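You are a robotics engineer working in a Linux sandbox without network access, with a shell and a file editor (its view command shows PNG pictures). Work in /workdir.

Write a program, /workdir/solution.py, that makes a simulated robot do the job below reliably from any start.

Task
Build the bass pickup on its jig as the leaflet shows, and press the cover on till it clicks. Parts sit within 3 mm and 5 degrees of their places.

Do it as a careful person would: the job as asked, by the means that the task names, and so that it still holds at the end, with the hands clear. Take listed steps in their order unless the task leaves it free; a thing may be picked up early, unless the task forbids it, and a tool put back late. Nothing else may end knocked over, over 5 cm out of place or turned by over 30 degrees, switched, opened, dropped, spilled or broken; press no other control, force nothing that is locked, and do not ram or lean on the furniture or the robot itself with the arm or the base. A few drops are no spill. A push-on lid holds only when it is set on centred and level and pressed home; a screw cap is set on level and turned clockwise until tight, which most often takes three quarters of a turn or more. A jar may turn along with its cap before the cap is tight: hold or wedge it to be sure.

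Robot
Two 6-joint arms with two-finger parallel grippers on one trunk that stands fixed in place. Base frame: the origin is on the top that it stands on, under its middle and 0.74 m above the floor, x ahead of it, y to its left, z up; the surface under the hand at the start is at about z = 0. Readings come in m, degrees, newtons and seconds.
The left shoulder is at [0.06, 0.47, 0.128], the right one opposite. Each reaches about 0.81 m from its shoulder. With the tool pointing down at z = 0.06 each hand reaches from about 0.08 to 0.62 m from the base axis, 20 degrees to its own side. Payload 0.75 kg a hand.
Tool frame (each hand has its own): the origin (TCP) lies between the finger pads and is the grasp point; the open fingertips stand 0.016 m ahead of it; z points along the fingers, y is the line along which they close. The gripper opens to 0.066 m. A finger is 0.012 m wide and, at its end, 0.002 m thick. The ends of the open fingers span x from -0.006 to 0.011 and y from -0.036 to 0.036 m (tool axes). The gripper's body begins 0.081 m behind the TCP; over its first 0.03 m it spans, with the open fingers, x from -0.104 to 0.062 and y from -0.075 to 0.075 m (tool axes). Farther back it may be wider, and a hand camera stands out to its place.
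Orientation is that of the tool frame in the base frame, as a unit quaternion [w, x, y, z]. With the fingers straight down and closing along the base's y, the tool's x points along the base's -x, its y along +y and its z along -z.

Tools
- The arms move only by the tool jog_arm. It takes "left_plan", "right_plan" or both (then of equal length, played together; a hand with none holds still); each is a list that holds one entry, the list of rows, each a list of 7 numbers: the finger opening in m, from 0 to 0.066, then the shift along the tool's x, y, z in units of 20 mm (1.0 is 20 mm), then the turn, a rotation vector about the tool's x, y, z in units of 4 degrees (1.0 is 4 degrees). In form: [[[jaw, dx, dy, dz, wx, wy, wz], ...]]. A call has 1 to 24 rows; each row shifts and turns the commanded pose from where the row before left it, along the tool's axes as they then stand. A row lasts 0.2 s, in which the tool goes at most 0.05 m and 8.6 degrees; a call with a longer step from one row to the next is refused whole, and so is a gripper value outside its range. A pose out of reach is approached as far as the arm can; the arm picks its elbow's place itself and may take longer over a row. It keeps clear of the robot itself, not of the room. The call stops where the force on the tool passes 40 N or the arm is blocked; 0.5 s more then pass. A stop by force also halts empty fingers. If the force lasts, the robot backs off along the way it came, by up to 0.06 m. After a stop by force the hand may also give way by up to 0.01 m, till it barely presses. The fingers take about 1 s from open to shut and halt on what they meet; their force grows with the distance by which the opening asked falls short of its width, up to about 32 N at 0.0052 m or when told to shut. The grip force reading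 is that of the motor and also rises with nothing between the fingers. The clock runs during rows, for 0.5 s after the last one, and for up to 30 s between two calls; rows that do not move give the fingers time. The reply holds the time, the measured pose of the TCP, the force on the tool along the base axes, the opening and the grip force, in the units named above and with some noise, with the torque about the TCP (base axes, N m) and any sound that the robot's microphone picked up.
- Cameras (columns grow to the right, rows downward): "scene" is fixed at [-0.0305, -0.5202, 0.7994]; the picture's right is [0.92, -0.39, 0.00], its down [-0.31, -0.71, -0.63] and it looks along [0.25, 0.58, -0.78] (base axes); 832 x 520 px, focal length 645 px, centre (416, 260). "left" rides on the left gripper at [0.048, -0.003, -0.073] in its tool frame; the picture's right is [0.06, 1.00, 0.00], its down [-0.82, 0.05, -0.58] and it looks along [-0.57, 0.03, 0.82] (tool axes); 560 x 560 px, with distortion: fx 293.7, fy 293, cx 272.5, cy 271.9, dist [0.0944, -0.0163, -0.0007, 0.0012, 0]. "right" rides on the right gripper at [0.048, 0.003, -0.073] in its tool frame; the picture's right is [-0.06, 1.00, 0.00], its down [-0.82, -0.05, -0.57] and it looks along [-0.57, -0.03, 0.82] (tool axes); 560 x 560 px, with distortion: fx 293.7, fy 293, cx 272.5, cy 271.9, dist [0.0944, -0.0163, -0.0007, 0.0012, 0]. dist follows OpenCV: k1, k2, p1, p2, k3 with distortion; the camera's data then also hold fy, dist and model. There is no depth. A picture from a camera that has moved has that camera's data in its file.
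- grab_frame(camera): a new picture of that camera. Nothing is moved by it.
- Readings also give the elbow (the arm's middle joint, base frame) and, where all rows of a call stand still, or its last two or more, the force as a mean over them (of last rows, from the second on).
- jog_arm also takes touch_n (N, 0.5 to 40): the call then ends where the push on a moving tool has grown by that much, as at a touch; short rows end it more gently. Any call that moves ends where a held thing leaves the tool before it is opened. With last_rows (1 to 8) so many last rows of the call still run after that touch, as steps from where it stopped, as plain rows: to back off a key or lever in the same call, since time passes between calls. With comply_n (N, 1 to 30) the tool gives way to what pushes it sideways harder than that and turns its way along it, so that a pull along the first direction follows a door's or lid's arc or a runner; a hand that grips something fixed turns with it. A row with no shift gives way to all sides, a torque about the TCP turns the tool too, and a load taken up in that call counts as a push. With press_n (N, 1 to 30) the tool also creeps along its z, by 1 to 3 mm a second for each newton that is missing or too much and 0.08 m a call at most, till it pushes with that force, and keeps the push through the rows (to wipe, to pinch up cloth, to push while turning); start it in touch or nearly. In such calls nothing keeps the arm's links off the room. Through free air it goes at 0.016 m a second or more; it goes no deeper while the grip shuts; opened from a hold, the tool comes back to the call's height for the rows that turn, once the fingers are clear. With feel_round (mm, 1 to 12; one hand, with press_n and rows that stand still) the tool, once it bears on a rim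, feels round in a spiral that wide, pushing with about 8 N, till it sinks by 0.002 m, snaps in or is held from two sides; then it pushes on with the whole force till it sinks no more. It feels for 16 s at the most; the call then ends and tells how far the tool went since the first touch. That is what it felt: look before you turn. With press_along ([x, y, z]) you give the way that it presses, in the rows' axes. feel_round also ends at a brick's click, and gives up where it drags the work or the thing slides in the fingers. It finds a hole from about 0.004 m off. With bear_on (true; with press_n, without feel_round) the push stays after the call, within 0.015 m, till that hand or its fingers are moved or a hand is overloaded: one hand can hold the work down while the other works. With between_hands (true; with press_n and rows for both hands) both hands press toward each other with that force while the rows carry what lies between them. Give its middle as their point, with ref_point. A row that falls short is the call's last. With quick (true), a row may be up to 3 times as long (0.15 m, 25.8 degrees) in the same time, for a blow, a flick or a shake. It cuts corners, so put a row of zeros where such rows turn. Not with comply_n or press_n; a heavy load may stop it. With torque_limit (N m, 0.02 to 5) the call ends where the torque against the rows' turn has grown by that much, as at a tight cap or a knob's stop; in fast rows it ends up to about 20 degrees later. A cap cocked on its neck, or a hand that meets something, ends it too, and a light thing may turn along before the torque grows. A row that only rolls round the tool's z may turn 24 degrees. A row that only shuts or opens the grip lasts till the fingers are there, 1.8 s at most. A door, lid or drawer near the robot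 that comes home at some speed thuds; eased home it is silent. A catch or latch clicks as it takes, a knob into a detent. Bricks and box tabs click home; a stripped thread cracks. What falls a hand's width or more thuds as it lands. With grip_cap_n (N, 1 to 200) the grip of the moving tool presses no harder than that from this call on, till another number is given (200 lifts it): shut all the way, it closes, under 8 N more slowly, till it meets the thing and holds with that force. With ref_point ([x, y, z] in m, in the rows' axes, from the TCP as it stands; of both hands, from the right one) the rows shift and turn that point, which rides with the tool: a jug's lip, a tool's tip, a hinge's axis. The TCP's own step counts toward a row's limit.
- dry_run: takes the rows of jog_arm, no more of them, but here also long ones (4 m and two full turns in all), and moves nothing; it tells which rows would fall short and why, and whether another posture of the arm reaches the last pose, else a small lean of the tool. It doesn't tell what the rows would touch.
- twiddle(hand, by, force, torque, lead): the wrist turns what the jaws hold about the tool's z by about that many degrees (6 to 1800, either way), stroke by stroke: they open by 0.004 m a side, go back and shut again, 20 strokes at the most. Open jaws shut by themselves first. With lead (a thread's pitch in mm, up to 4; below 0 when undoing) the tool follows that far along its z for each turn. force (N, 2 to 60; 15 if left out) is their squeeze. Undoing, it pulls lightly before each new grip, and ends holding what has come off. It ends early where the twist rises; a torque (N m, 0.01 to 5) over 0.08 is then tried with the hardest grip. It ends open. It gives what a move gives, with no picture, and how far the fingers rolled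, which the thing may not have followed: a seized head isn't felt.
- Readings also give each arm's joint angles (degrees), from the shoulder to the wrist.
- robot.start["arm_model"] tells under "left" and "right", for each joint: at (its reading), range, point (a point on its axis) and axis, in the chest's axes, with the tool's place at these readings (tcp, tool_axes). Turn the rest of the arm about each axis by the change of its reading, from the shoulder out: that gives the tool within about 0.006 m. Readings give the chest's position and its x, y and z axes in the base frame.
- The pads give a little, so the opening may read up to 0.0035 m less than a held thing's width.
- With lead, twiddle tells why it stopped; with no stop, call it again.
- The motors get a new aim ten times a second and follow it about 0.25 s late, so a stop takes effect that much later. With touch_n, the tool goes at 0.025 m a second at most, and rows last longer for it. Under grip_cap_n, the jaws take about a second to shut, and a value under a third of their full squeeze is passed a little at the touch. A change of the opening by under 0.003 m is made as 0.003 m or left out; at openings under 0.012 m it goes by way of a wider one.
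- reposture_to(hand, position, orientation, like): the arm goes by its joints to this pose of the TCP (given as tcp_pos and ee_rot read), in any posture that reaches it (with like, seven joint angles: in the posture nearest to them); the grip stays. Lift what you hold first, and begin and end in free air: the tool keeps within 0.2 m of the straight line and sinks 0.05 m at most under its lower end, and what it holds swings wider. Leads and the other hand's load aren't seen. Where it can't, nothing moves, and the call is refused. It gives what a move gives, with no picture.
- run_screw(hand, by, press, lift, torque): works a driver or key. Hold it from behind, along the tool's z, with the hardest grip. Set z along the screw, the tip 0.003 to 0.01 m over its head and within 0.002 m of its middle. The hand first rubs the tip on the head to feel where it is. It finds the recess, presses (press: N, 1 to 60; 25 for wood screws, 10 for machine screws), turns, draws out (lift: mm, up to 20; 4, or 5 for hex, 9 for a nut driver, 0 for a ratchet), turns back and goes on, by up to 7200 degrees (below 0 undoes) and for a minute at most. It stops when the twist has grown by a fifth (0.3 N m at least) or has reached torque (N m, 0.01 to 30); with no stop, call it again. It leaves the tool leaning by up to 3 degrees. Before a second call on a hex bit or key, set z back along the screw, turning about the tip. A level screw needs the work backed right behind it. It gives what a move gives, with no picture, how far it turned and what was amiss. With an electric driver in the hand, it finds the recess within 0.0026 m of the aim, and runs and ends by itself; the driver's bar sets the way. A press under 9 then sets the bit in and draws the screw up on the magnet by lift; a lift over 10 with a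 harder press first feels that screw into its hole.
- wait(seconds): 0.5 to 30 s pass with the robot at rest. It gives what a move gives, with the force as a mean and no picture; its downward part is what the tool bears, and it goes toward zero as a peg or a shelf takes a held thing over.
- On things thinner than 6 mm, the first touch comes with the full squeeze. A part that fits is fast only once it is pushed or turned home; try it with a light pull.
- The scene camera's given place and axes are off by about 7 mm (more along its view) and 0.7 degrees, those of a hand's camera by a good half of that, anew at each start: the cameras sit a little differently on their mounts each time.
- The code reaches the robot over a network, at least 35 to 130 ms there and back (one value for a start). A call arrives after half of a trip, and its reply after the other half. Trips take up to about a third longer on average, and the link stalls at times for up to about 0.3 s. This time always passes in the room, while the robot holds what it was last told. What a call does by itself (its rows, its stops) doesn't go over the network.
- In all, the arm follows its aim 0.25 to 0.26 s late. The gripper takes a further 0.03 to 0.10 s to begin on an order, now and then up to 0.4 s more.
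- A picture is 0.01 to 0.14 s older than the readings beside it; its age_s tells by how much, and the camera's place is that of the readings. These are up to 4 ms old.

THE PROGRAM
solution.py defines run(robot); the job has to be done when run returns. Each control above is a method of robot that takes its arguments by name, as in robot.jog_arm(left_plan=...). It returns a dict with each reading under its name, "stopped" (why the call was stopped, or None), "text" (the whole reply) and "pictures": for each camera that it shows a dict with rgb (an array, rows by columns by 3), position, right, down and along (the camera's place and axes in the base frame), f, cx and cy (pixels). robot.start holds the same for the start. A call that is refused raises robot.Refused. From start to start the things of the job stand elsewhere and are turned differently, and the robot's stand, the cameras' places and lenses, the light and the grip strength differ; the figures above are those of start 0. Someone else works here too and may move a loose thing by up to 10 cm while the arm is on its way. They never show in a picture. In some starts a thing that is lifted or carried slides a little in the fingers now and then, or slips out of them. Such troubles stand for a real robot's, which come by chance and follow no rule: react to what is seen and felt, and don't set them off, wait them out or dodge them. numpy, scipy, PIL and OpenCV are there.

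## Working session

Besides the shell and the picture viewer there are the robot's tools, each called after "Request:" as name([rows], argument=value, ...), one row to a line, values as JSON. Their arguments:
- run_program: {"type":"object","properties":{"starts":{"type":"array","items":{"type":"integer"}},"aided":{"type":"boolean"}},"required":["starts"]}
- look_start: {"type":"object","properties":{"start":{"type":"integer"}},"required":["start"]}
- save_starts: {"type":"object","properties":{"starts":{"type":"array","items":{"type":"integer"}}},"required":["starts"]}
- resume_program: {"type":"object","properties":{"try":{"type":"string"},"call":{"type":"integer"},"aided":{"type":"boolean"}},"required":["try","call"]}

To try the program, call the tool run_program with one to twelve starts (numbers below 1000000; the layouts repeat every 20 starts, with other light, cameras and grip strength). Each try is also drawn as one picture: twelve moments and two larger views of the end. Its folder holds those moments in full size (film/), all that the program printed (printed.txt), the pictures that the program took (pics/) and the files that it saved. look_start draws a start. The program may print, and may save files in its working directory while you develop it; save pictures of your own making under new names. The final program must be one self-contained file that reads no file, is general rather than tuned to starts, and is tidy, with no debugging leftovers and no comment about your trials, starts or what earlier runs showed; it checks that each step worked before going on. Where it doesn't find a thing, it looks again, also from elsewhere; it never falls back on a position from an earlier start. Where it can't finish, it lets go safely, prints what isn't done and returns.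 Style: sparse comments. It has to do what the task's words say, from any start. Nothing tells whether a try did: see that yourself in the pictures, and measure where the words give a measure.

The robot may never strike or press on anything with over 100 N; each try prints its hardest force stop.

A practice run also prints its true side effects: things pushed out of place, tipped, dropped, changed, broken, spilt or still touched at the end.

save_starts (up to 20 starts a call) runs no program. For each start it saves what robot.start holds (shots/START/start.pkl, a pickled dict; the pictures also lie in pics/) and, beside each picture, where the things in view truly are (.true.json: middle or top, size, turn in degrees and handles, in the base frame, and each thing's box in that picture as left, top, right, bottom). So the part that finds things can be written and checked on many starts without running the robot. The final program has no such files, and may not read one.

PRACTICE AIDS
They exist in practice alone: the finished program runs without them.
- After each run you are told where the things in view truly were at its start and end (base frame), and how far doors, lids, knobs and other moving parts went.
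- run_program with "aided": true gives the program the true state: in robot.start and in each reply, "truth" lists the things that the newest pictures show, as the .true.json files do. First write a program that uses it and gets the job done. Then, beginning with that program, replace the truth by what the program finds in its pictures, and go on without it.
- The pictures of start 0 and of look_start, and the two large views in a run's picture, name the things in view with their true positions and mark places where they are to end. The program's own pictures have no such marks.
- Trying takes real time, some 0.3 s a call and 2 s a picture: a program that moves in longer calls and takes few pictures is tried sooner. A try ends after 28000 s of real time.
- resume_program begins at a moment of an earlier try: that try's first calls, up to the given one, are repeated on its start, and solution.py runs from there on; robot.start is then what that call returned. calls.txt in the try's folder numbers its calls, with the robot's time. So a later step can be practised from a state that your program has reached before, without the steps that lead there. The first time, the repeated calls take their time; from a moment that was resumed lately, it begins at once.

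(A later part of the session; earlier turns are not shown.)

```bash
cd /workdir/dev; ./lg 23_62 s | tail -22; echo; ./lg 23_69 s 130 | tail -42; echo; ./lg 23_64 s 400 | tail -20; echo; cat ../runs/023_start65/dbg.txt | cut -c1-200
```

```text
 173.5 PLAN 2 coil [110.55 203.21  19.5 ] left 0.06 to [-11.53   0.    37.65] hold [ -0.   0. -90.]
 200.1 PLAN 3 coil [121.72 -27.06  19.18] right 1.45 to [11.53  0.   37.65] hold [ -0.   0. -90.]
 254.8   press [ 0.   -0.6   0.62  0.03  0.02  0.04] [-0.5, -0.7, 6.0]
 267.8 PLAN 3 coil [12.78  0.09 47.3 ] left 1.83 to [11.53  0.   37.65] hold [ 5.5   5.5  89.88]
 290.2 TROUBLE the coil is not where it should be
 304.9 STOCK [('cover', [104, -201, 23], '', 0.84), ('pole', [-140, -148, 10], '', 0.83), ('pole', [94, -291, 
 304.9 PLAN 4 pole [-124.04  124.32    9.96] left 0.78 to [ 11.53 -28.5   32.9 ] hold [  -8.24    6.33 -104.76
 342.0 PLAN 5 pole [  2.14 -96.27  23.11] right 0.53 to [11.53 -9.5  32.9 ] hold [ 0.  0. 60.]
 374.4 PLAN 6 pole [  21.35 -146.     23.02] right 0.29 to [11.53  9.5  32.9 ] hold [ 0.  0. 30.]
 401.6 PLAN 7 pole [-64.11 -88.11  23.01] right 0.29 to [11.53 28.5  32.9 ] hold [ 0.  0. 45.]
 427.3 PLAN 8 pole [ -86.24 -123.4    22.91] right 0.30 to [-11.53 -28.5   32.9 ] hold [ 0.  0. 45.]
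 455.0 PLAN 9 pole [  24.26 -268.14   23.02] right 0.30 to [-11.53  -9.5   32.9 ] hold [ 0.  0. 15.]
 487.0 PLAN 10 pole [-140.04 -147.7     9.99] right 1.59 to [-11.53   9.5   32.9 ] hold [ 18.82  10.87 118.84]
 520.6 PLAN 11 pole [  93.67 -291.01    4.99] right 6.15 to [  55. -240.   13.] hold [-35.95 -35.95  84.69]
 533.5 PLAN 11 pole [  93.81 -291.32    4.99] right 6.19 to [  55. -240.   13.] hold [-35.95 -35.95  84.69]
 542.6 PLAN 11 pole [  93.44 -289.77    5.08] right 6.14 to [  55. -240.   13.] hold [-35.95 -35.95  84.69]
 576.3 PLAN 11 pole [  54.86 -236.72   21.65] right 0.26 to [-11.53  28.5   32.9 ] hold [ -0.   0. 150.]
 604.5   before release False [ 0.28 -0.02 11.66  0.05 -0.56 -0.35]
 629.6 PLAN 12 cover [ 103.54 -200.97   22.78] right 0.49 to [ 0.   0.  32.9] hold [ 0.  0. 90.]
 675.9    reply: [('heard', 'snap')]
 675.9   press [-0.12  0.57 -0.18  1.19 -0.51 -0.05] [-4.3, -10.0, 31.5]
 686.0 REAL 1475 {'reposture_to': 5, 'jog_arm': 1194, 'grab_frame': 171} cpu 83

  48.0 STOCK [('baseplate', [-45, 205, 24], '', 0.75), ('magnet', [30, 205, 24], '', 0.82), ('coil', [60, 117, 20], '', 0.95), ('c
  48.0 PLAN 0 baseplate [-44.8  205.08  24.29] left 6.19 to [ 0.  0. 31.] hold [-28.19  15.84 -89.84]
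  89.2 TROUBLE the baseplate can't be set down as it is held
 106.1 PLAN 0 baseplate [-47.13 204.    24.41] left 7.40 to [ 0.  0. 31.] hold [-28.19  15.84 -89.84]
 126.5 TROUBLE the baseplate can't be set down as it is held
 139.8 PLAN 0 baseplate [-48.2  204.38  24.64] left 8.22 to [ 0.  0. 31.] hold [-28.19  15.84 -89.84]
 173.6 PLAN 1 magnet [ 30.33 204.86  23.8 ] right 1.99 to [ 0.   0.  32.9] hold [16.48 16.48 88.9 ]
 211.5   before release False [ 0.18  0.04  3.75  0.12 -0.22  0.1 ]
 229.4 PLAN 2 coil [131.79  -2.94  19.21] right 1.23 to [-11.53   0.    37.65] hold [10.99 10.99 89.51]
 251.5 PLAN 3 coil [ 60.27 116.57  19.9 ] right 1.70 to [11.53  0.   37.65] hold [ -0.   0. -90.]
 294.0   before release False [-0.22 -1.45  6.41  0.13 -0.09  0.07]
 310.2 PLAN 4 pole [ -32.04 -106.2    22.95] right 0.77 to [ 11.53 -28.5   32.9 ] hold [  8.24   6.33 104.76]
 334.1 PLAN 5 pole [  32.27 -210.32   23.06] right 0.29 to [11.53 -9.5  32.9 ] hold [ 0.  0. 30.]
 364.4 PLAN 6 pole [  -8.82 -279.06   22.98] right 0.45 to [11.53  9.5  32.9 ] hold [ 0.  0. 60.]
 396.6 PLAN 7 pole [ -68.39 -131.18   23.22] right 1.60 to [11.53 28.5  32.9 ] hold [ 18.82  10.87 118.84]
 421.4 PLAN 8 pole [-105.95 -199.6     9.88] right 1.90 to [-11.53 -28.5   32.9 ] hold [ 25.84   3.4  163.12]
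 451.6 PLAN 9 pole [-136.19 -192.14    9.97] right 2.93 to [-11.53  -9.5   32.9 ] hold [ 38.6    5.08 160.77]
 482.4 PLAN 10 pole [-146.18 -150.23    9.98] right 4.17 to [-11.53   9.5   32.9 ] hold [ 46.66  12.5  143.59]
 510.4 PLAN 11 pole [ -99.73 -129.03    4.84] right 4.01 to [ 35.   -90.    17.75] hold [-49.78 -49.78  79.66]
 541.4 PLAN 11 pole [  33.01 -101.34   17.57] right 0.04 to [  80.   -111.34   17.75] hold [-69.28 -69.28  69.28]
 569.3 PLAN 11 pole [  73.99 -120.57   17.8 ] right 6.40 to [  35. -100.   33.] hold [-94.83 -94.83  48.32]
 578.0 PLAN 11 pole [  76.13 -121.39   17.68] right 6.40 to [  35. -100.   33.] hold [-94.83 -94.83  48.32]
 606.9 TROUBLE the pole can't be set down as it is held
 624.7 PLAN 11 pole [  70.28 -118.31   17.42] right 7.40 to [  35. -100.   33.] hold [-94.83 -94.83  48.32]
 649.9 TROUBLE the pole can't be set down as it is held
 666.6 PLAN 11 pole [  70.94 -118.46   17.19] left 7.71 to [ 75. -80.  33.] hold [-94.83 -94.83  48.32]
 704.2 TROUBLE the pole can't be set down as it is held
 725.8 PLAN 11 pole [  73.95 -119.9    17.18] left 7.51 to [ 75. -40.  33.] hold [-100.18  100.18  -42.52]
 739.9 TROUBLE the pole is not where it should be
 761.3 STOCK [('cover', [76, -295, 18], '', 0.64), ('pole', [72, -119, 18], 'lying', 0.65)]
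 761.3 PLAN 11 pole [  71.59 -118.66   18.1 ] left 7.80 to [ 75. -40.  13.] hold [-35.95 -35.95  84.69]
 788.1 TROUBLE the pole is not where it should be
 797.0 REAL 1634 {'reposture_to': 2, 'jog_arm': 1261, 'grab_frame': 201} cpu 140

  49.0 STOCK [('baseplate', [-45, 205, 24], '', 0.8), ('magnet', [30, 206, 24], '', 0.87), ('cover', [89, -253, 23], '', 0.91), ('pole', [-126, -157, 10], '', 0.79), ('pole', [-96, -249, 10], '', 0.77), ('pole', [-72, -56, 23], '', 0.74), ('pole', [-23, 121, 23], '', 0.71), ('pole', [-130, -133, 10], '', 0.69), ('pole', [206, 248, 10], '', 0.68), ('pole', [-3, -207, 23], '', 0.66), ('pole', [-74, 
  49.0 PLAN 0 baseplate [-44.72 205.1   24.16] left 0.11 to [ 0.  0. 31.] hold [ -0.   0. -90.]
  94.9 PLAN 1 magnet [ 30.24 205.82  23.97] left 0.17 to [ 0.   0.  32.9] hold [ -0.   0. -90.]
 131.7 TROUBLE no coil can be taken
 139.4 TROUBLE no coil can be taken
 148.2 TROUBLE no coil can be taken
 160.7 TROUBLE no coil can be taken
 168.8 TROUBLE no coil can be taken
 181.4 TROUBLE no coil can be taken
 191.5 TROUBLE no coil can be taken
 202.2 REAL 370 {'reposture_to': 2, 'jog_arm': 227, 'grab_frame': 45} cpu 90

   0.0 left fingers 0.93 [-6.7   4.68  8.94 -0.34 -0.21 -0.49]
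   1.0 right fingers 0.99 [-0.02 -1.2   2.28  0.26  0.06  0.09]
   1.9 Traceback (most recent call last):
  File "solution.py", line 1811, in run
    stage()
    ~~~~~^^
  File "solution.py", line 1771, in work
    self.begin()
    ~~~~~~~~~~^^
  File "solution.py", line 1760, in begin
    idle.move(raised(idle.pose, 20), hand_at(at, outward(idle, at)))
    ~~~~~~~~~^^^^^^^^^^^^^^^^^^^^^^^^^^^^^^^^^^^^^^^^^^^^^^^^^^^^^^^
  File "solution.py", line 717, in move
    raise Trouble("a pose is out of reach")
<run_path>.Trouble: a pose is out of reach

   1.9 REAL 3 {'reposture_to': 2} cpu 1
```

View /workdir/runs/023_start62/film.png

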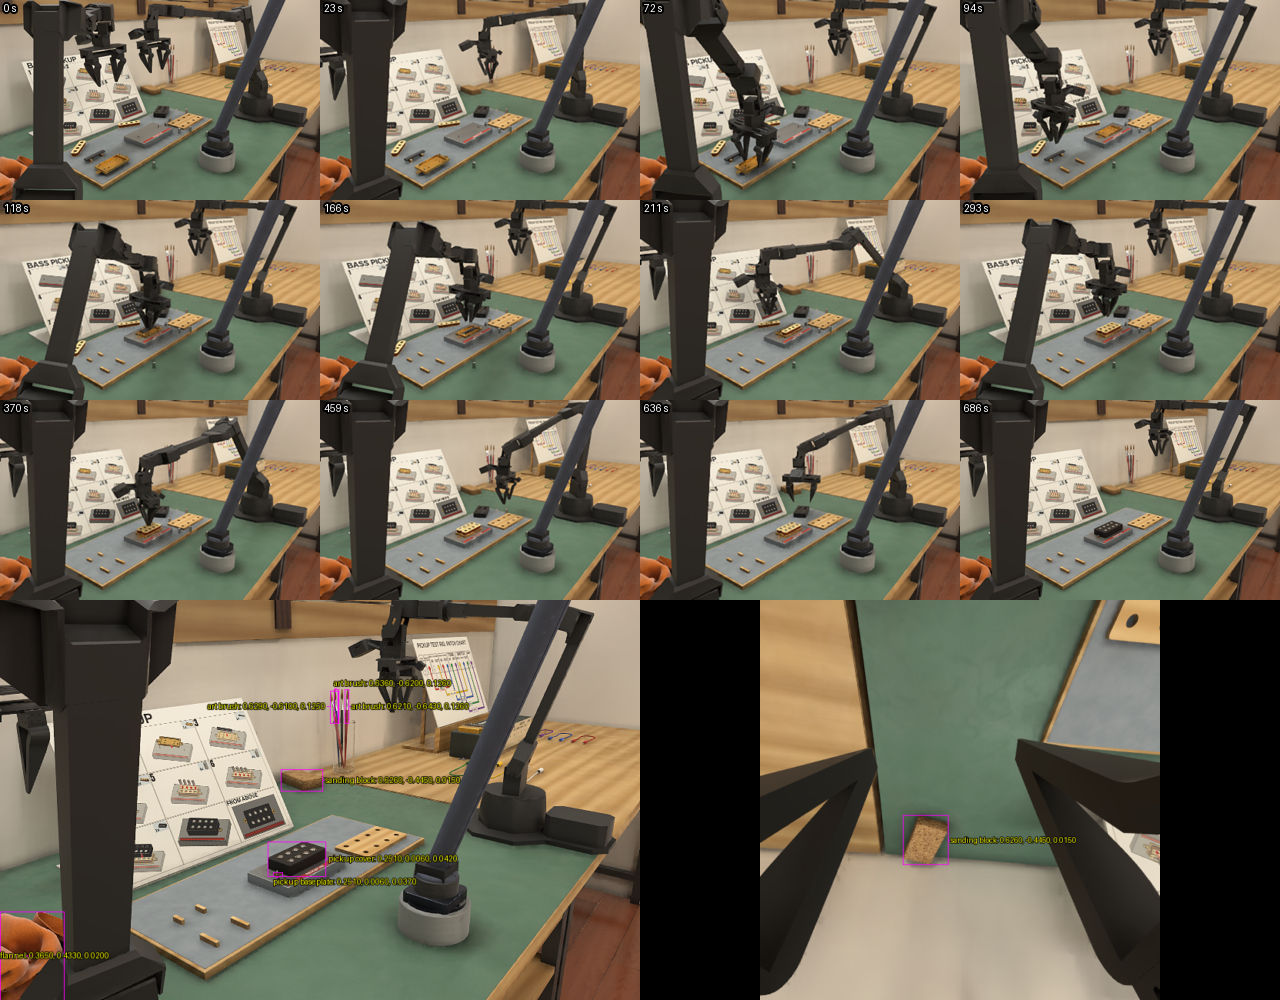

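```bash
cd /workdir/dev; ./lg 23_62 105 305 | cut -c1-120
```

```text
 105.0   held magnet 0.97 0.97 70 [-0.11 -0.02  0.37  0.12 -0.46 -0.07]
 106.2   held magnet 0.96 0.96 69 [-0.15 -0.02  0.48  0.24 -0.66 -0.02]
 106.2   bearer 0.81 208 [ 0.15 -0.39  0.1  -0.08  0.01 -0.18]
 108.5   lower [ 1.25  0.03  3.24 -0.19 -0.31 -0.06] [0. 0.] [-0.3, 1.9, 2.1]
 109.2   lower [ 1.12  0.06  3.12 -0.11 -0.23  0.11] [0. 0.] [-0.5, 2.0, 5.2]
 110.2   lower [ 1.15  0.08  3.06 -0.36 -0.31  0.11] [-1.2  -0.06] [2.3, -3.7, 9.5]
 111.0   lower [ 1.14 -0.02  3.06 -0.36 -0.31  0.27] [-2.4  -0.14] [1.8, -1.6, 6.8]
 111.8   lower [ 1.14  0.08  3.06 -0.36 -0.31  0.27] [-3.6  -0.12] [4.4, -3.9, 9.0]
 112.5   lower [ 1.03 -0.04  3.06 -0.44 -0.23  0.27] [-4.79 -0.2 ] [3.4, -2.6, 6.7]
 114.1   held magnet 0.93 0.93 70 [-0.19  0.01  0.83  0.24 -0.73 -0.08]
 114.1   before release False [ 0.82 -0.09  2.6  -0.44 -0.24  0.39]
 116.6   held magnet 0.97 0.97 70 [-0.12 -0.    0.54  0.14 -0.31 -0.1 ]
 116.6   bearer 0.73 220 [ 0.07  0.5  -0.04 -0.03 -0.02 -0.01]
 120.3   lower [-1.16  1.49  3.84  0.03 -0.02 -0.13] [0. 0.] [-1.3, 2.4, 0.5]
 121.2   lower [-0.41 -0.16  3.8  -0.46 -0.18 -0.13] [0. 0.] [-1.2, 0.0, 1.3]
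 122.2   lower [ 1.94  0.94  2.77 -0.21 -0.27 -0.13] [1.12 0.43] [-2.6, 3.6, -0.1]
 123.2   lower [ 2.    1.01  2.74  0.03 -0.18  0.19] [1.12 0.43] [-2.8, 7.1, 1.6]
 124.4   lower [ 1.84  0.31  2.78 -0.3  -0.34  0.19] [ 0.05 -0.11] [-0.2, 2.2, 5.6]
 125.4   lower [ 1.41  0.01  2.97 -0.29 -0.18  0.03] [-1.14 -0.31] [0.3, 2.7, 2.5]
 126.3   lower [ 1.34 -0.18  2.98 -0.22 -0.41  0.19] [-2.34 -0.31] [1.7, -1.8, 5.2]
 127.9   held magnet 0.94 0.94 70 [-0.15  0.01  0.76  0.15 -0.47 -0.14]
 127.9   before release False [ 1.05  0.07  2.67 -0.27 -0.27  0.28]
 130.4   held magnet 0.97 0.97 70 [-0.09 -0.    0.51  0.1  -0.16 -0.15]
 130.4   bearer 0.73 222 [ 0.13  0.39 -0.03 -0.04 -0.01  0.06]
 135.4   lower [-0.23  0.38  3.03 -0.16 -0.22  0.09] [0. 0.] [0.4, -0.3, 4.8]
 136.4   lower [-0.22  0.08  3.02 -0.16 -0.22 -0.07] [0. 0.] [-2.8, 3.6, 4.9]
 137.2   lower [-0.05 -0.31  2.91 -0.16 -0.07 -0.23] [ 1.12 -0.43] [-4.1, 6.6, 2.8]
 138.4   lower [ 0.28 -0.53  2.82 -0.24 -0.15 -0.23] [1.3  0.76] [-0.8, -0.8, 6.4]
 139.6   lower [ 0.53  0.02  2.86 -0.4  -0.31 -0.23] [0.74 1.82] [1.9, -5.0, 2.4]
 140.9   lower [ 0.56  0.16  3.09 -0.57 -0.46 -0.07] [-0.45  1.79] [2.7, -4.7, 6.7]
 142.5   held magnet 0.93 0.93 69 [-0.14  0.    0.87  0.09 -0.28 -0.1 ]
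 142.5   before release False [ 0.9   0.24  2.54 -0.77 -0.42  0.14]
 145.0   held magnet 0.96 0.96 69 [-0.01 -0.    0.47  0.02  0.42 -0.13]
 145.0   bearer 0.75 214 [ 0.2   0.26 -0.06 -0.    0.    0.16]
 147.5   lower [ 0.62 -0.3   4.95 -0.27 -0.23  0.13] [0. 0.] [0.6, -2.1, 3.5]
 148.2   lower [ 0.41 -0.83  4.15 -0.43 -0.08 -0.19] [0. 0.] [0.6, -0.3, 5.3]
 149.2   lower [ 0.41 -0.66  2.77 -0.51 -0.15  0.14] [-0.53  1.08] [2.1, -5.1, 4.4]
 150.2   lower [ 0.34 -0.48  2.29 -0.59 -0.24 -0.02] [-0.53  1.08] [1.9, -6.1, 7.6]
 150.9   lower [ 0.26 -0.21  2.31 -0.67 -0.32 -0.02] [-1.21  2.06] [2.3, -4.1, 5.3]
 151.9   lower [ 0.15  1.63  1.46 -0.19 -0.32 -0.11] [-2.14  2.82] [3.3, -7.5, 2.0]
 152.7   lower [ 0.18  1.66  1.4  -0.43 -0.4  -0.11] [-2.14  2.82] [3.4, -7.8, 3.4]
 154.1   held magnet 0.86 0.86 70 [-0.17 -0.04 -0.11 -0.03 -1.06 -0.22]
 154.1   before release True [ 0.14  1.51  2.16 -1.98 -0.42  0.09]
 156.6   held magnet 0.96 0.96 70 [-0.22 -0.    0.07  0.06 -1.28 -0.1 ]
 156.6   bearer 0.75 210 [ 0.04  0.4  -0.02 -0.04  0.01 -0.02]
 160.2   lower [-0.17 -0.07  3.54 -0.04  0.01  0.03] [0. 0.] [0.2, -1.5, 1.3]
 161.2   lower [-0.17 -0.26  0.63 -0.04  0.01  0.03] [0. 0.] [0.3, -0.1, 3.1]
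 161.2   held magnet 0.88 0.88 71 [-0.27 -0.09 -0.73  0.11 -2.1  -0.19]
 161.2   before release True [-0.14 -0.28  1.46 -0.9   0.02  0.08]
 173.5   inspect magnet 0.65 208 [ 0.01 -0.18 -0.09  0.11  1.16 -0.13] [0.65 0.52]
 173.5 PLAN 2 coil [110.55 203.21  19.5 ] left 0.06 to [-11.53   0.    37.65] hold [ -0.   0. -90.]
 177.2   see coil 0.99 232 [ 0.32  0.16 -0.41  0.1   0.09  0.01]
 180.4   see coil 0.98 232 [-0.08 -0.13  0.13 -0.14 -0.06 -0.02]
 183.1   grip coil 20.50 [-0.66  0.72 -1.03]
 183.1   held coil 0.96 0.96 202 [-0.48 -0.02  0.09  0.19 -0.09  0.  ]
 189.3   held coil 0.87 0.87 202 [ 0.02  0.03 -0.04 -0.01  0.1   0.02]
 190.4   held coil 0.92 0.92 201 [-0.03  0.02  0.04 -0.03 -0.07 -0.01]
 190.4   bearer 0.78 134 [0.13 0.39 0.01 0.   0.   0.02]
 194.0   lower [ 0.04  0.64  3.09 -0.27 -0.23  0.29] [0. 0.] [0.3, 0.9, 2.1]
 195.0   lower [-0.13  0.35  0.63 -0.02  0.   -0.03] [0. 0.] [-2.5, 6.1, -0.4]
 195.0   held coil 0.94 0.94 202 [ 0.01 -0.02  0.01  0.2   0.03 -0.03]
 195.0   before release True [-0.37  0.33  0.43  0.06  0.15 -0.05]
 200.1   inspect coil 0.95 232 [-0.08  0.74  0.25 -0.27 -0.57 -0.02] [0.95 0.95 0.95]
 200.1 PLAN 3 coil [121.72 -27.06  19.18] right 1.45 to [11.53  0.   37.65] hold [ -0.   0. -90.]
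 209.3   see coil 0.99 232 [-0.09  0.18  0.21  0.11 -0.06 -0.04]
 212.2   see coil 0.98 232 [ 0.05  0.11 -0.01  0.07 -0.01  0.  ]
 216.4   grip coil 20.50 [0.48 0.22 0.87]
 216.4   held coil 0.97 0.97 203 [-0.1   0.01 -0.08 -0.36 -0.13  0.18]
 221.1   held coil 0.93 0.93 203 [ 0.    0.1   0.04 -0.4  -0.01  0.04]
 222.2   held coil 0.94 0.94 203 [-0.03  0.05 -0.04 -0.11 -0.26 -0.  ]
 222.2   bearer 0.77 59 [ 0.5   0.75 -0.02 -0.01  0.   -0.58]
 228.3   lower [ 0.43  0.43  5.78  0.06 -0.07 -0.25] [0. 0.] [2.5, 2.6, 7.2]
 229.1   lower [ 0.33  0.6   5.27  0.22 -0.07 -0.25] [0. 0.] [1.7, 2.4, 5.3]
 230.0   lower [ 0.68  0.27  4.27  0.14 -0.15 -0.09] [-0.57 -1.06] [2.1, 4.3, 3.5]
 231.0   held coil 0.92 0.92 204 [-0.42  0.1  -0.4  -0.29 -2.86  0.05]
 231.0   before release True [ 0.47  0.61  4.72  2.7   0.06 -0.2 ]
 235.6   inspect coil 0.95 232 [ 0.97  1.    3.67  4.25  1.22 -0.85] [0.95 0.95 0.95]
 243.5   inspect coil 0.95 464 [ 1.13  0.73  3.56  4.47  0.61 -0.85] [0.95 0.95 0.95]
 254.8   press [ 0.   -0.6   0.62  0.03  0.02  0.04] [-0.5, -0.7, 6.0]
 259.9   inspect coil 0.96 232 [ 1.18  0.91  3.5   4.48  0.43 -0.93] [0.96 0.95 0.95]
 267.8   inspect coil 0.94 464 [ 1.21  0.57  3.52  4.5   0.42 -0.9 ] [0.94 0.94 0.94]
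 267.8 PLAN 3 coil [12.78  0.09 47.3 ] left 1.83 to [11.53  0.   37.65] hold [ 5.5   5.5  89.88]
 276.7   see coil 0.97 232 [-0.03  0.17  0.19 -0.16  0.3   0.  ]
 279.4   see coil 0.95 232 [ 0.03 -0.11 -0.04 -0.03 -0.2   0.02]
 285.7   grip coil 20.50 [-1.2   1.62  0.26]
 285.7   held coil 0.84 0.84 203 [-0.41  0.29  0.79 -2.   -2.01 -0.7 ]
 290.2   grip coil 0.00 [1.53 0.42 1.58]
 290.2 TROUBLE the coil is not where it should be
 304.9   inspect coil 0.86 696 [-0.95  0.2   0.32 -0.29  2.57  0.19] [0.86 0.86 0.86]
 304.9 STOCK [('cover', [104, -201, 23], '', 0.84), ('pole', [-140, -148, 10], '', 0.83), ('pole', [94, -291, 5], 'lying
 304.9 PLAN 4 pole [-124.04  124.32    9.96] left 0.78 to [ 11.53 -28.5   32.9 ] hold [  -8.24    6.33 -104.76]
```

```bash
cd /workdir/dev; ./lg 23_62 520 577 | cut -c1-110; echo; ./lg 23_69 510 800 | grep -v "lower" | cut -c1-110
```

```text
 520.6   inspect pole 0.70 44 [ 0.5   0.12 -1.24 -0.33  0.01  0.2 ] [0.7  0.68 0.24 0.11 0.21 0.22 0.25]
 520.6 PLAN 11 pole [  93.67 -291.01    4.99] right 6.15 to [  55. -240.   13.] hold [-35.95 -35.95  84.69]
 533.5   see pole 0.62 44 [-0.75 -0.35 -0.    0.01  0.01  5.1 ]
 533.5 PLAN 11 pole [  93.81 -291.32    4.99] right 6.19 to [  55. -240.   13.] hold [-35.95 -35.95  84.69]
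 539.6   see pole 0.59 44 [ 0.79 -0.12  0.1   0.08  0.02 -1.37]
 542.6   see pole 0.52 36 [ 0.31  1.69  0.01 -0.01  0.   -7.05]
 542.6 PLAN 11 pole [  93.44 -289.77    5.08] right 6.14 to [  55. -240.   13.] hold [-35.95 -35.95  84.69]
 551.6   see pole 0.73 44 [-0.76 -1.07 -0.08  0.02  0.    2.17]
 554.5   see pole 0.52 44 [ 2.06 -0.13  0.18  0.06 -0.01  1.31]
 557.1   grip pole 8.00 [ 0.86  1.18 -0.64]
 557.1   held pole 0.61 0.61 82 [ 0.18  0.9   0.06 -2.08  0.21 -0.95]
 566.3   held pole 0.46 0.46 81 [-0.56  0.22  1.06 -1.65  0.36 -0.66]
 568.0   held pole 0.47 0.47 82 [-1.18 -0.78  0.59  0.97 -1.93  0.51]
 570.0   lower [ 0.34  0.63  1.54 -0.14 -0.21  0.2 ] [0. 0.] [0.3, 0.7, 1.6]
 570.8   lower [ 0.4   0.94  0.97 -0.11 -0.11  0.21] [0. 0.] [1.1, 0.5, 3.2]
 570.8   held pole 0.50 0.50 81 [-0.51  0.08  0.9  -1.19  0.33 -0.47]
 570.8   before release True [ 0.05  2.26  1.1   2.92  0.82 -0.81]
 576.3   see pole 0.58 44 [ 0.    1.51 -1.33 -0.14 -1.82 -1.52]
 576.3 PLAN 11 pole [  54.86 -236.72   21.65] right 0.26 to [-11.53  28.5   32.9 ] hold [ -0.   0. 150.]

 510.4   inspect pole 0.85 44 [ 0.32 -0.98 -0.13 -0.39 -0.17  0.08] [0.85 0.84 0.31 0.35 0.35 0.2  0.12]
 510.4 PLAN 11 pole [ -99.73 -129.03    4.84] right 4.01 to [ 35.   -90.    17.75] hold [-49.78 -49.78  79.66]
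 517.1   see pole 0.70 34 [-0.76 -0.34  0.11 -0.   -0.02  0.15]
 520.1   see pole 0.60 32 [-0.38 -1.33  0.01  0.01 -0.    0.65]
 522.6   grip pole 8.00 [ 0.28 -1.25 -0.58]
 522.6   held pole 0.37 0.37 82 [-0.37 -0.02  0.21 -0.22  0.91 -0.19]
 531.7   held pole 0.75 0.75 82 [-0.11  0.03 -0.22 -0.24 -0.75 -0.22]
 533.0   held pole 0.72 0.72 82 [-0.07 -0.   -0.26 -0.26 -0.68 -0.24]
 536.3   held pole 0.82 0.82 82 [-0.07  0.06 -0.34 -0.36 -0.78 -0.33]
 536.3   before release True [-1.35 -0.76  0.17  0.14  0.43  0.02]
 541.4   see pole 0.59 44 [-0.86 -0.58 -0.15 -0.01 -0.01  1.2 ]
 541.4 PLAN 11 pole [  33.01 -101.34   17.57] right 0.04 to [  80.   -111.34   17.75] hold [-69.28 -69.28  69.
 550.2   see pole 0.70 44 [ 2.37  0.91 -0.09 -0.06 -0.   -0.2 ]
 553.3   see pole 0.50 44 [-1.28 -0.61  0.19  0.07  0.01  2.62]
 556.4   grip pole 8.00 [-0.28 -0.36 -0.49]
 556.4   held pole 0.70 0.70 82 [-0.62 -0.16 -0.    0.02  0.76  0.71]
 561.6   held pole 0.72 0.72 82 [ 0.09  0.09  0.04 -0.03  0.36 -0.54]
 563.0   held pole 0.61 0.61 82 [-0.05  0.11  0.16 -0.02 -0.01 -0.5 ]
 564.2   held pole 0.68 0.68 82 [ 0.07  0.1  -0.04 -0.03  0.17 -0.44]
 564.2   before release True [-0.36 -0.38  1.33 -0.06  0.27  0.03]
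 569.3   see pole 0.56 44 [-1.46  0.22  0.01  0.01 -0.01  5.21]
 569.3 PLAN 11 pole [  73.99 -120.57   17.8 ] right 6.40 to [  35. -100.   33.] hold [-94.83 -94.83  48.32]
 578.0   see pole 0.73 44 [ 2.98 -1.26 -0.11  0.04 -0.02 -5.49]
 578.0 PLAN 11 pole [  76.13 -121.39   17.68] right 6.40 to [  35. -100.   33.] hold [-94.83 -94.83  48.32]
 584.4   see pole 0.65 44 [-0.1   0.1  -0.09  0.04 -0.02  0.04]
 587.4   see pole 0.56 44 [-2.19  1.27 -0.12  0.05 -0.02  0.62]
 590.3   grip pole 8.00 [-0.08 -2.4   0.53]
 590.3   held pole 0.68 0.68 50 [-0.6  -0.02  0.27 -0.44  2.19  0.28]
 598.0   grip pole 8.00 [-0.42 -3.26  0.11]
 598.0   held pole 0.66 0.66 50 [ 0.02 -0.01  0.4  -0.38  2.12  0.24]
 606.9   held pole 0.70 0.70 49 [ 0.13 -0.01  0.2   0.74  0.84 -0.5 ]
 606.9 TROUBLE the pole can't be set down as it is held
 606.9   held pole 0.72 0.72 49 [ 0.13  0.01  0.21  0.75  0.79 -0.51]
 615.0   held pole 0.72 0.72 49 [ 0.05  0.01  0.3   0.37  0.44 -0.25]
 616.3   held pole 0.69 0.69 50 [ 0.    0.01  0.39  0.14  0.83 -0.09]
 619.9   held pole 0.66 0.66 50 [-0.01  0.03  0.38  0.28  0.63 -0.19]
 619.9   before release True [-0.99  0.32  0.05  0.24  0.    0.12]
 624.7 PLAN 11 pole [  70.28 -118.31   17.42] right 7.40 to [  35. -100.   33.] hold [-94.83 -94.83  48.32]
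 631.7   see pole 0.62 44 [ 1.4  -0.56 -0.1   0.04 -0.02 -0.13]
 634.6   see pole 0.74 44 [ 0.24 -0.17 -0.16  0.06 -0.04 -0.44]
 641.0   grip pole 8.00 [-0.3  -1.18  0.97]
 641.0   held pole 0.60 0.60 50 [-0.13  0.08  0.31 -0.44  2.09  0.28]
 649.9   held pole 0.62 0.62 50 [ 0.09 -0.1   0.19  0.69  0.9  -0.47]
 649.9 TROUBLE the pole can't be set down as it is held
 649.9   held pole 0.62 0.62 50 [ 0.07 -0.06  0.08 -0.22 -0.26  0.15]
 658.3   held pole 0.71 0.71 49 [-0.01 -0.06  0.43  0.53  1.19 -0.37]
 659.6   held pole 0.64 0.64 49 [-0.03 -0.06  0.46  0.53  1.11 -0.36]
 661.6   held pole 0.62 0.62 50 [-0.07 -0.04  0.59  0.29  1.42 -0.2 ]
 661.6   before release True [-0.86  0.51 -0.17 -0.11  0.41 -0.25]
 666.6 PLAN 11 pole [  70.94 -118.46   17.19] left 7.71 to [ 75. -80.  33.] hold [-94.83 -94.83  48.32]
 683.1   see pole 0.69 44 [ 1.38 -0.7  -0.11  0.03 -0.02 -0.75]
 685.8   see pole 0.68 44 [ 0.47 -0.17 -0.13  0.04 -0.02 -0.4 ]
 692.9   grip pole 7.60 [-1.6   1.25  1.19]
 692.9   held pole 0.42 0.42 50 [ 1.97  0.19  0.28 -0.52  1.7   0.32]
 704.2   held pole 0.59 0.72 50 [ 1.73 -0.03  1.67 -0.45  3.58  0.3 ]
 704.2 TROUBLE the pole can't be set down as it is held
 704.2   held pole 0.74 0.74 50 [-0.03 -0.04  0.39 -0.08  2.86  0.05]
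 715.0   held pole 0.59 0.59 50 [ 0.6  -0.03 -0.93  0.18  2.13 -0.14]
 716.3   held pole 0.52 0.52 50 [ 0.75 -0.   -1.37  0.38  1.36 -0.28]
 720.3   held pole 0.54 0.54 50 [ 0.7  -0.04 -1.11 -0.3   2.51  0.21]
 720.3   before release True [ 1.42 -0.74  0.77 -1.01  1.04 -0.6 ]
 725.8 PLAN 11 pole [  73.95 -119.9    17.18] left 7.51 to [ 75. -40.  33.] hold [-100.18  100.18  -42.52]
 739.9   see pole 0.49 44 [-3.06 -0.92  0.14 -0.07  0.04  3.92]
 739.9 TROUBLE the pole is not where it should be
 761.3   inspect pole 0.46 117 [-0.33  0.37  4.69 -1.39 -1.25  0.  ] [0.   0.46 0.46 0.44 0.4  0.43 0.44]
 761.3 STOCK [('cover', [76, -295, 18], '', 0.64), ('pole', [72, -119, 18], 'lying', 0.65)]
 761.3 PLAN 11 pole [  71.59 -118.66   18.1 ] left 7.80 to [ 75. -40.  13.] hold [-35.95 -35.95  84.69]
 785.1   see pole 0.69 44 [ 1.07 -1.52 -0.08 -0.    0.01  1.97]
 788.1   see pole 0.48 44 [-0.1  -2.3  -0.11  0.04  0.01 -0.44]
 788.1 TROUBLE the pole is not where it should be
 797.0 REAL 1634 {'reposture_to': 2, 'jog_arm': 1261, 'grab_frame': 201} cpu 140
```

```bash
cd /workdir/dev; wc -l s_*.py; cat mk; cat lg
```

```text
  210 s_arm.py
   49 s_cal.py
  183 s_find.py
  197 s_fit.py
   76 s_geo.py
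  575 s_job.py
   71 s_kin.py
  264 s_plan.py
  151 s_shapes.py
 1776 total
#!/bin/bash
cd /workdir/dev; python build.py $1 s_plan.py s_find.py s_job.py && python -m py_compile ../solution.py && wc -l ../solution.py
#!/bin/bash
# lg RUN_START [t0 t1] : filtered log;  lg RUN_START s : summary
f=$(ls -d /workdir/runs/0*${1%_*}_start${1#*_})/dbg.txt
if [ "$2" = s ]; then grep -v "  look\|settle\|  lower\|  held\|  see\|bearer\|  grip\|before release True\|inspect\|fingers" $f | cut -c1-${3:-110}
else cut -c1-150 $f | awk -v a=${2:-0} -v b=${3:-9999} '$1>=a && $1<=b' | grep -v "${4:-  look\|settle}"; fi
```

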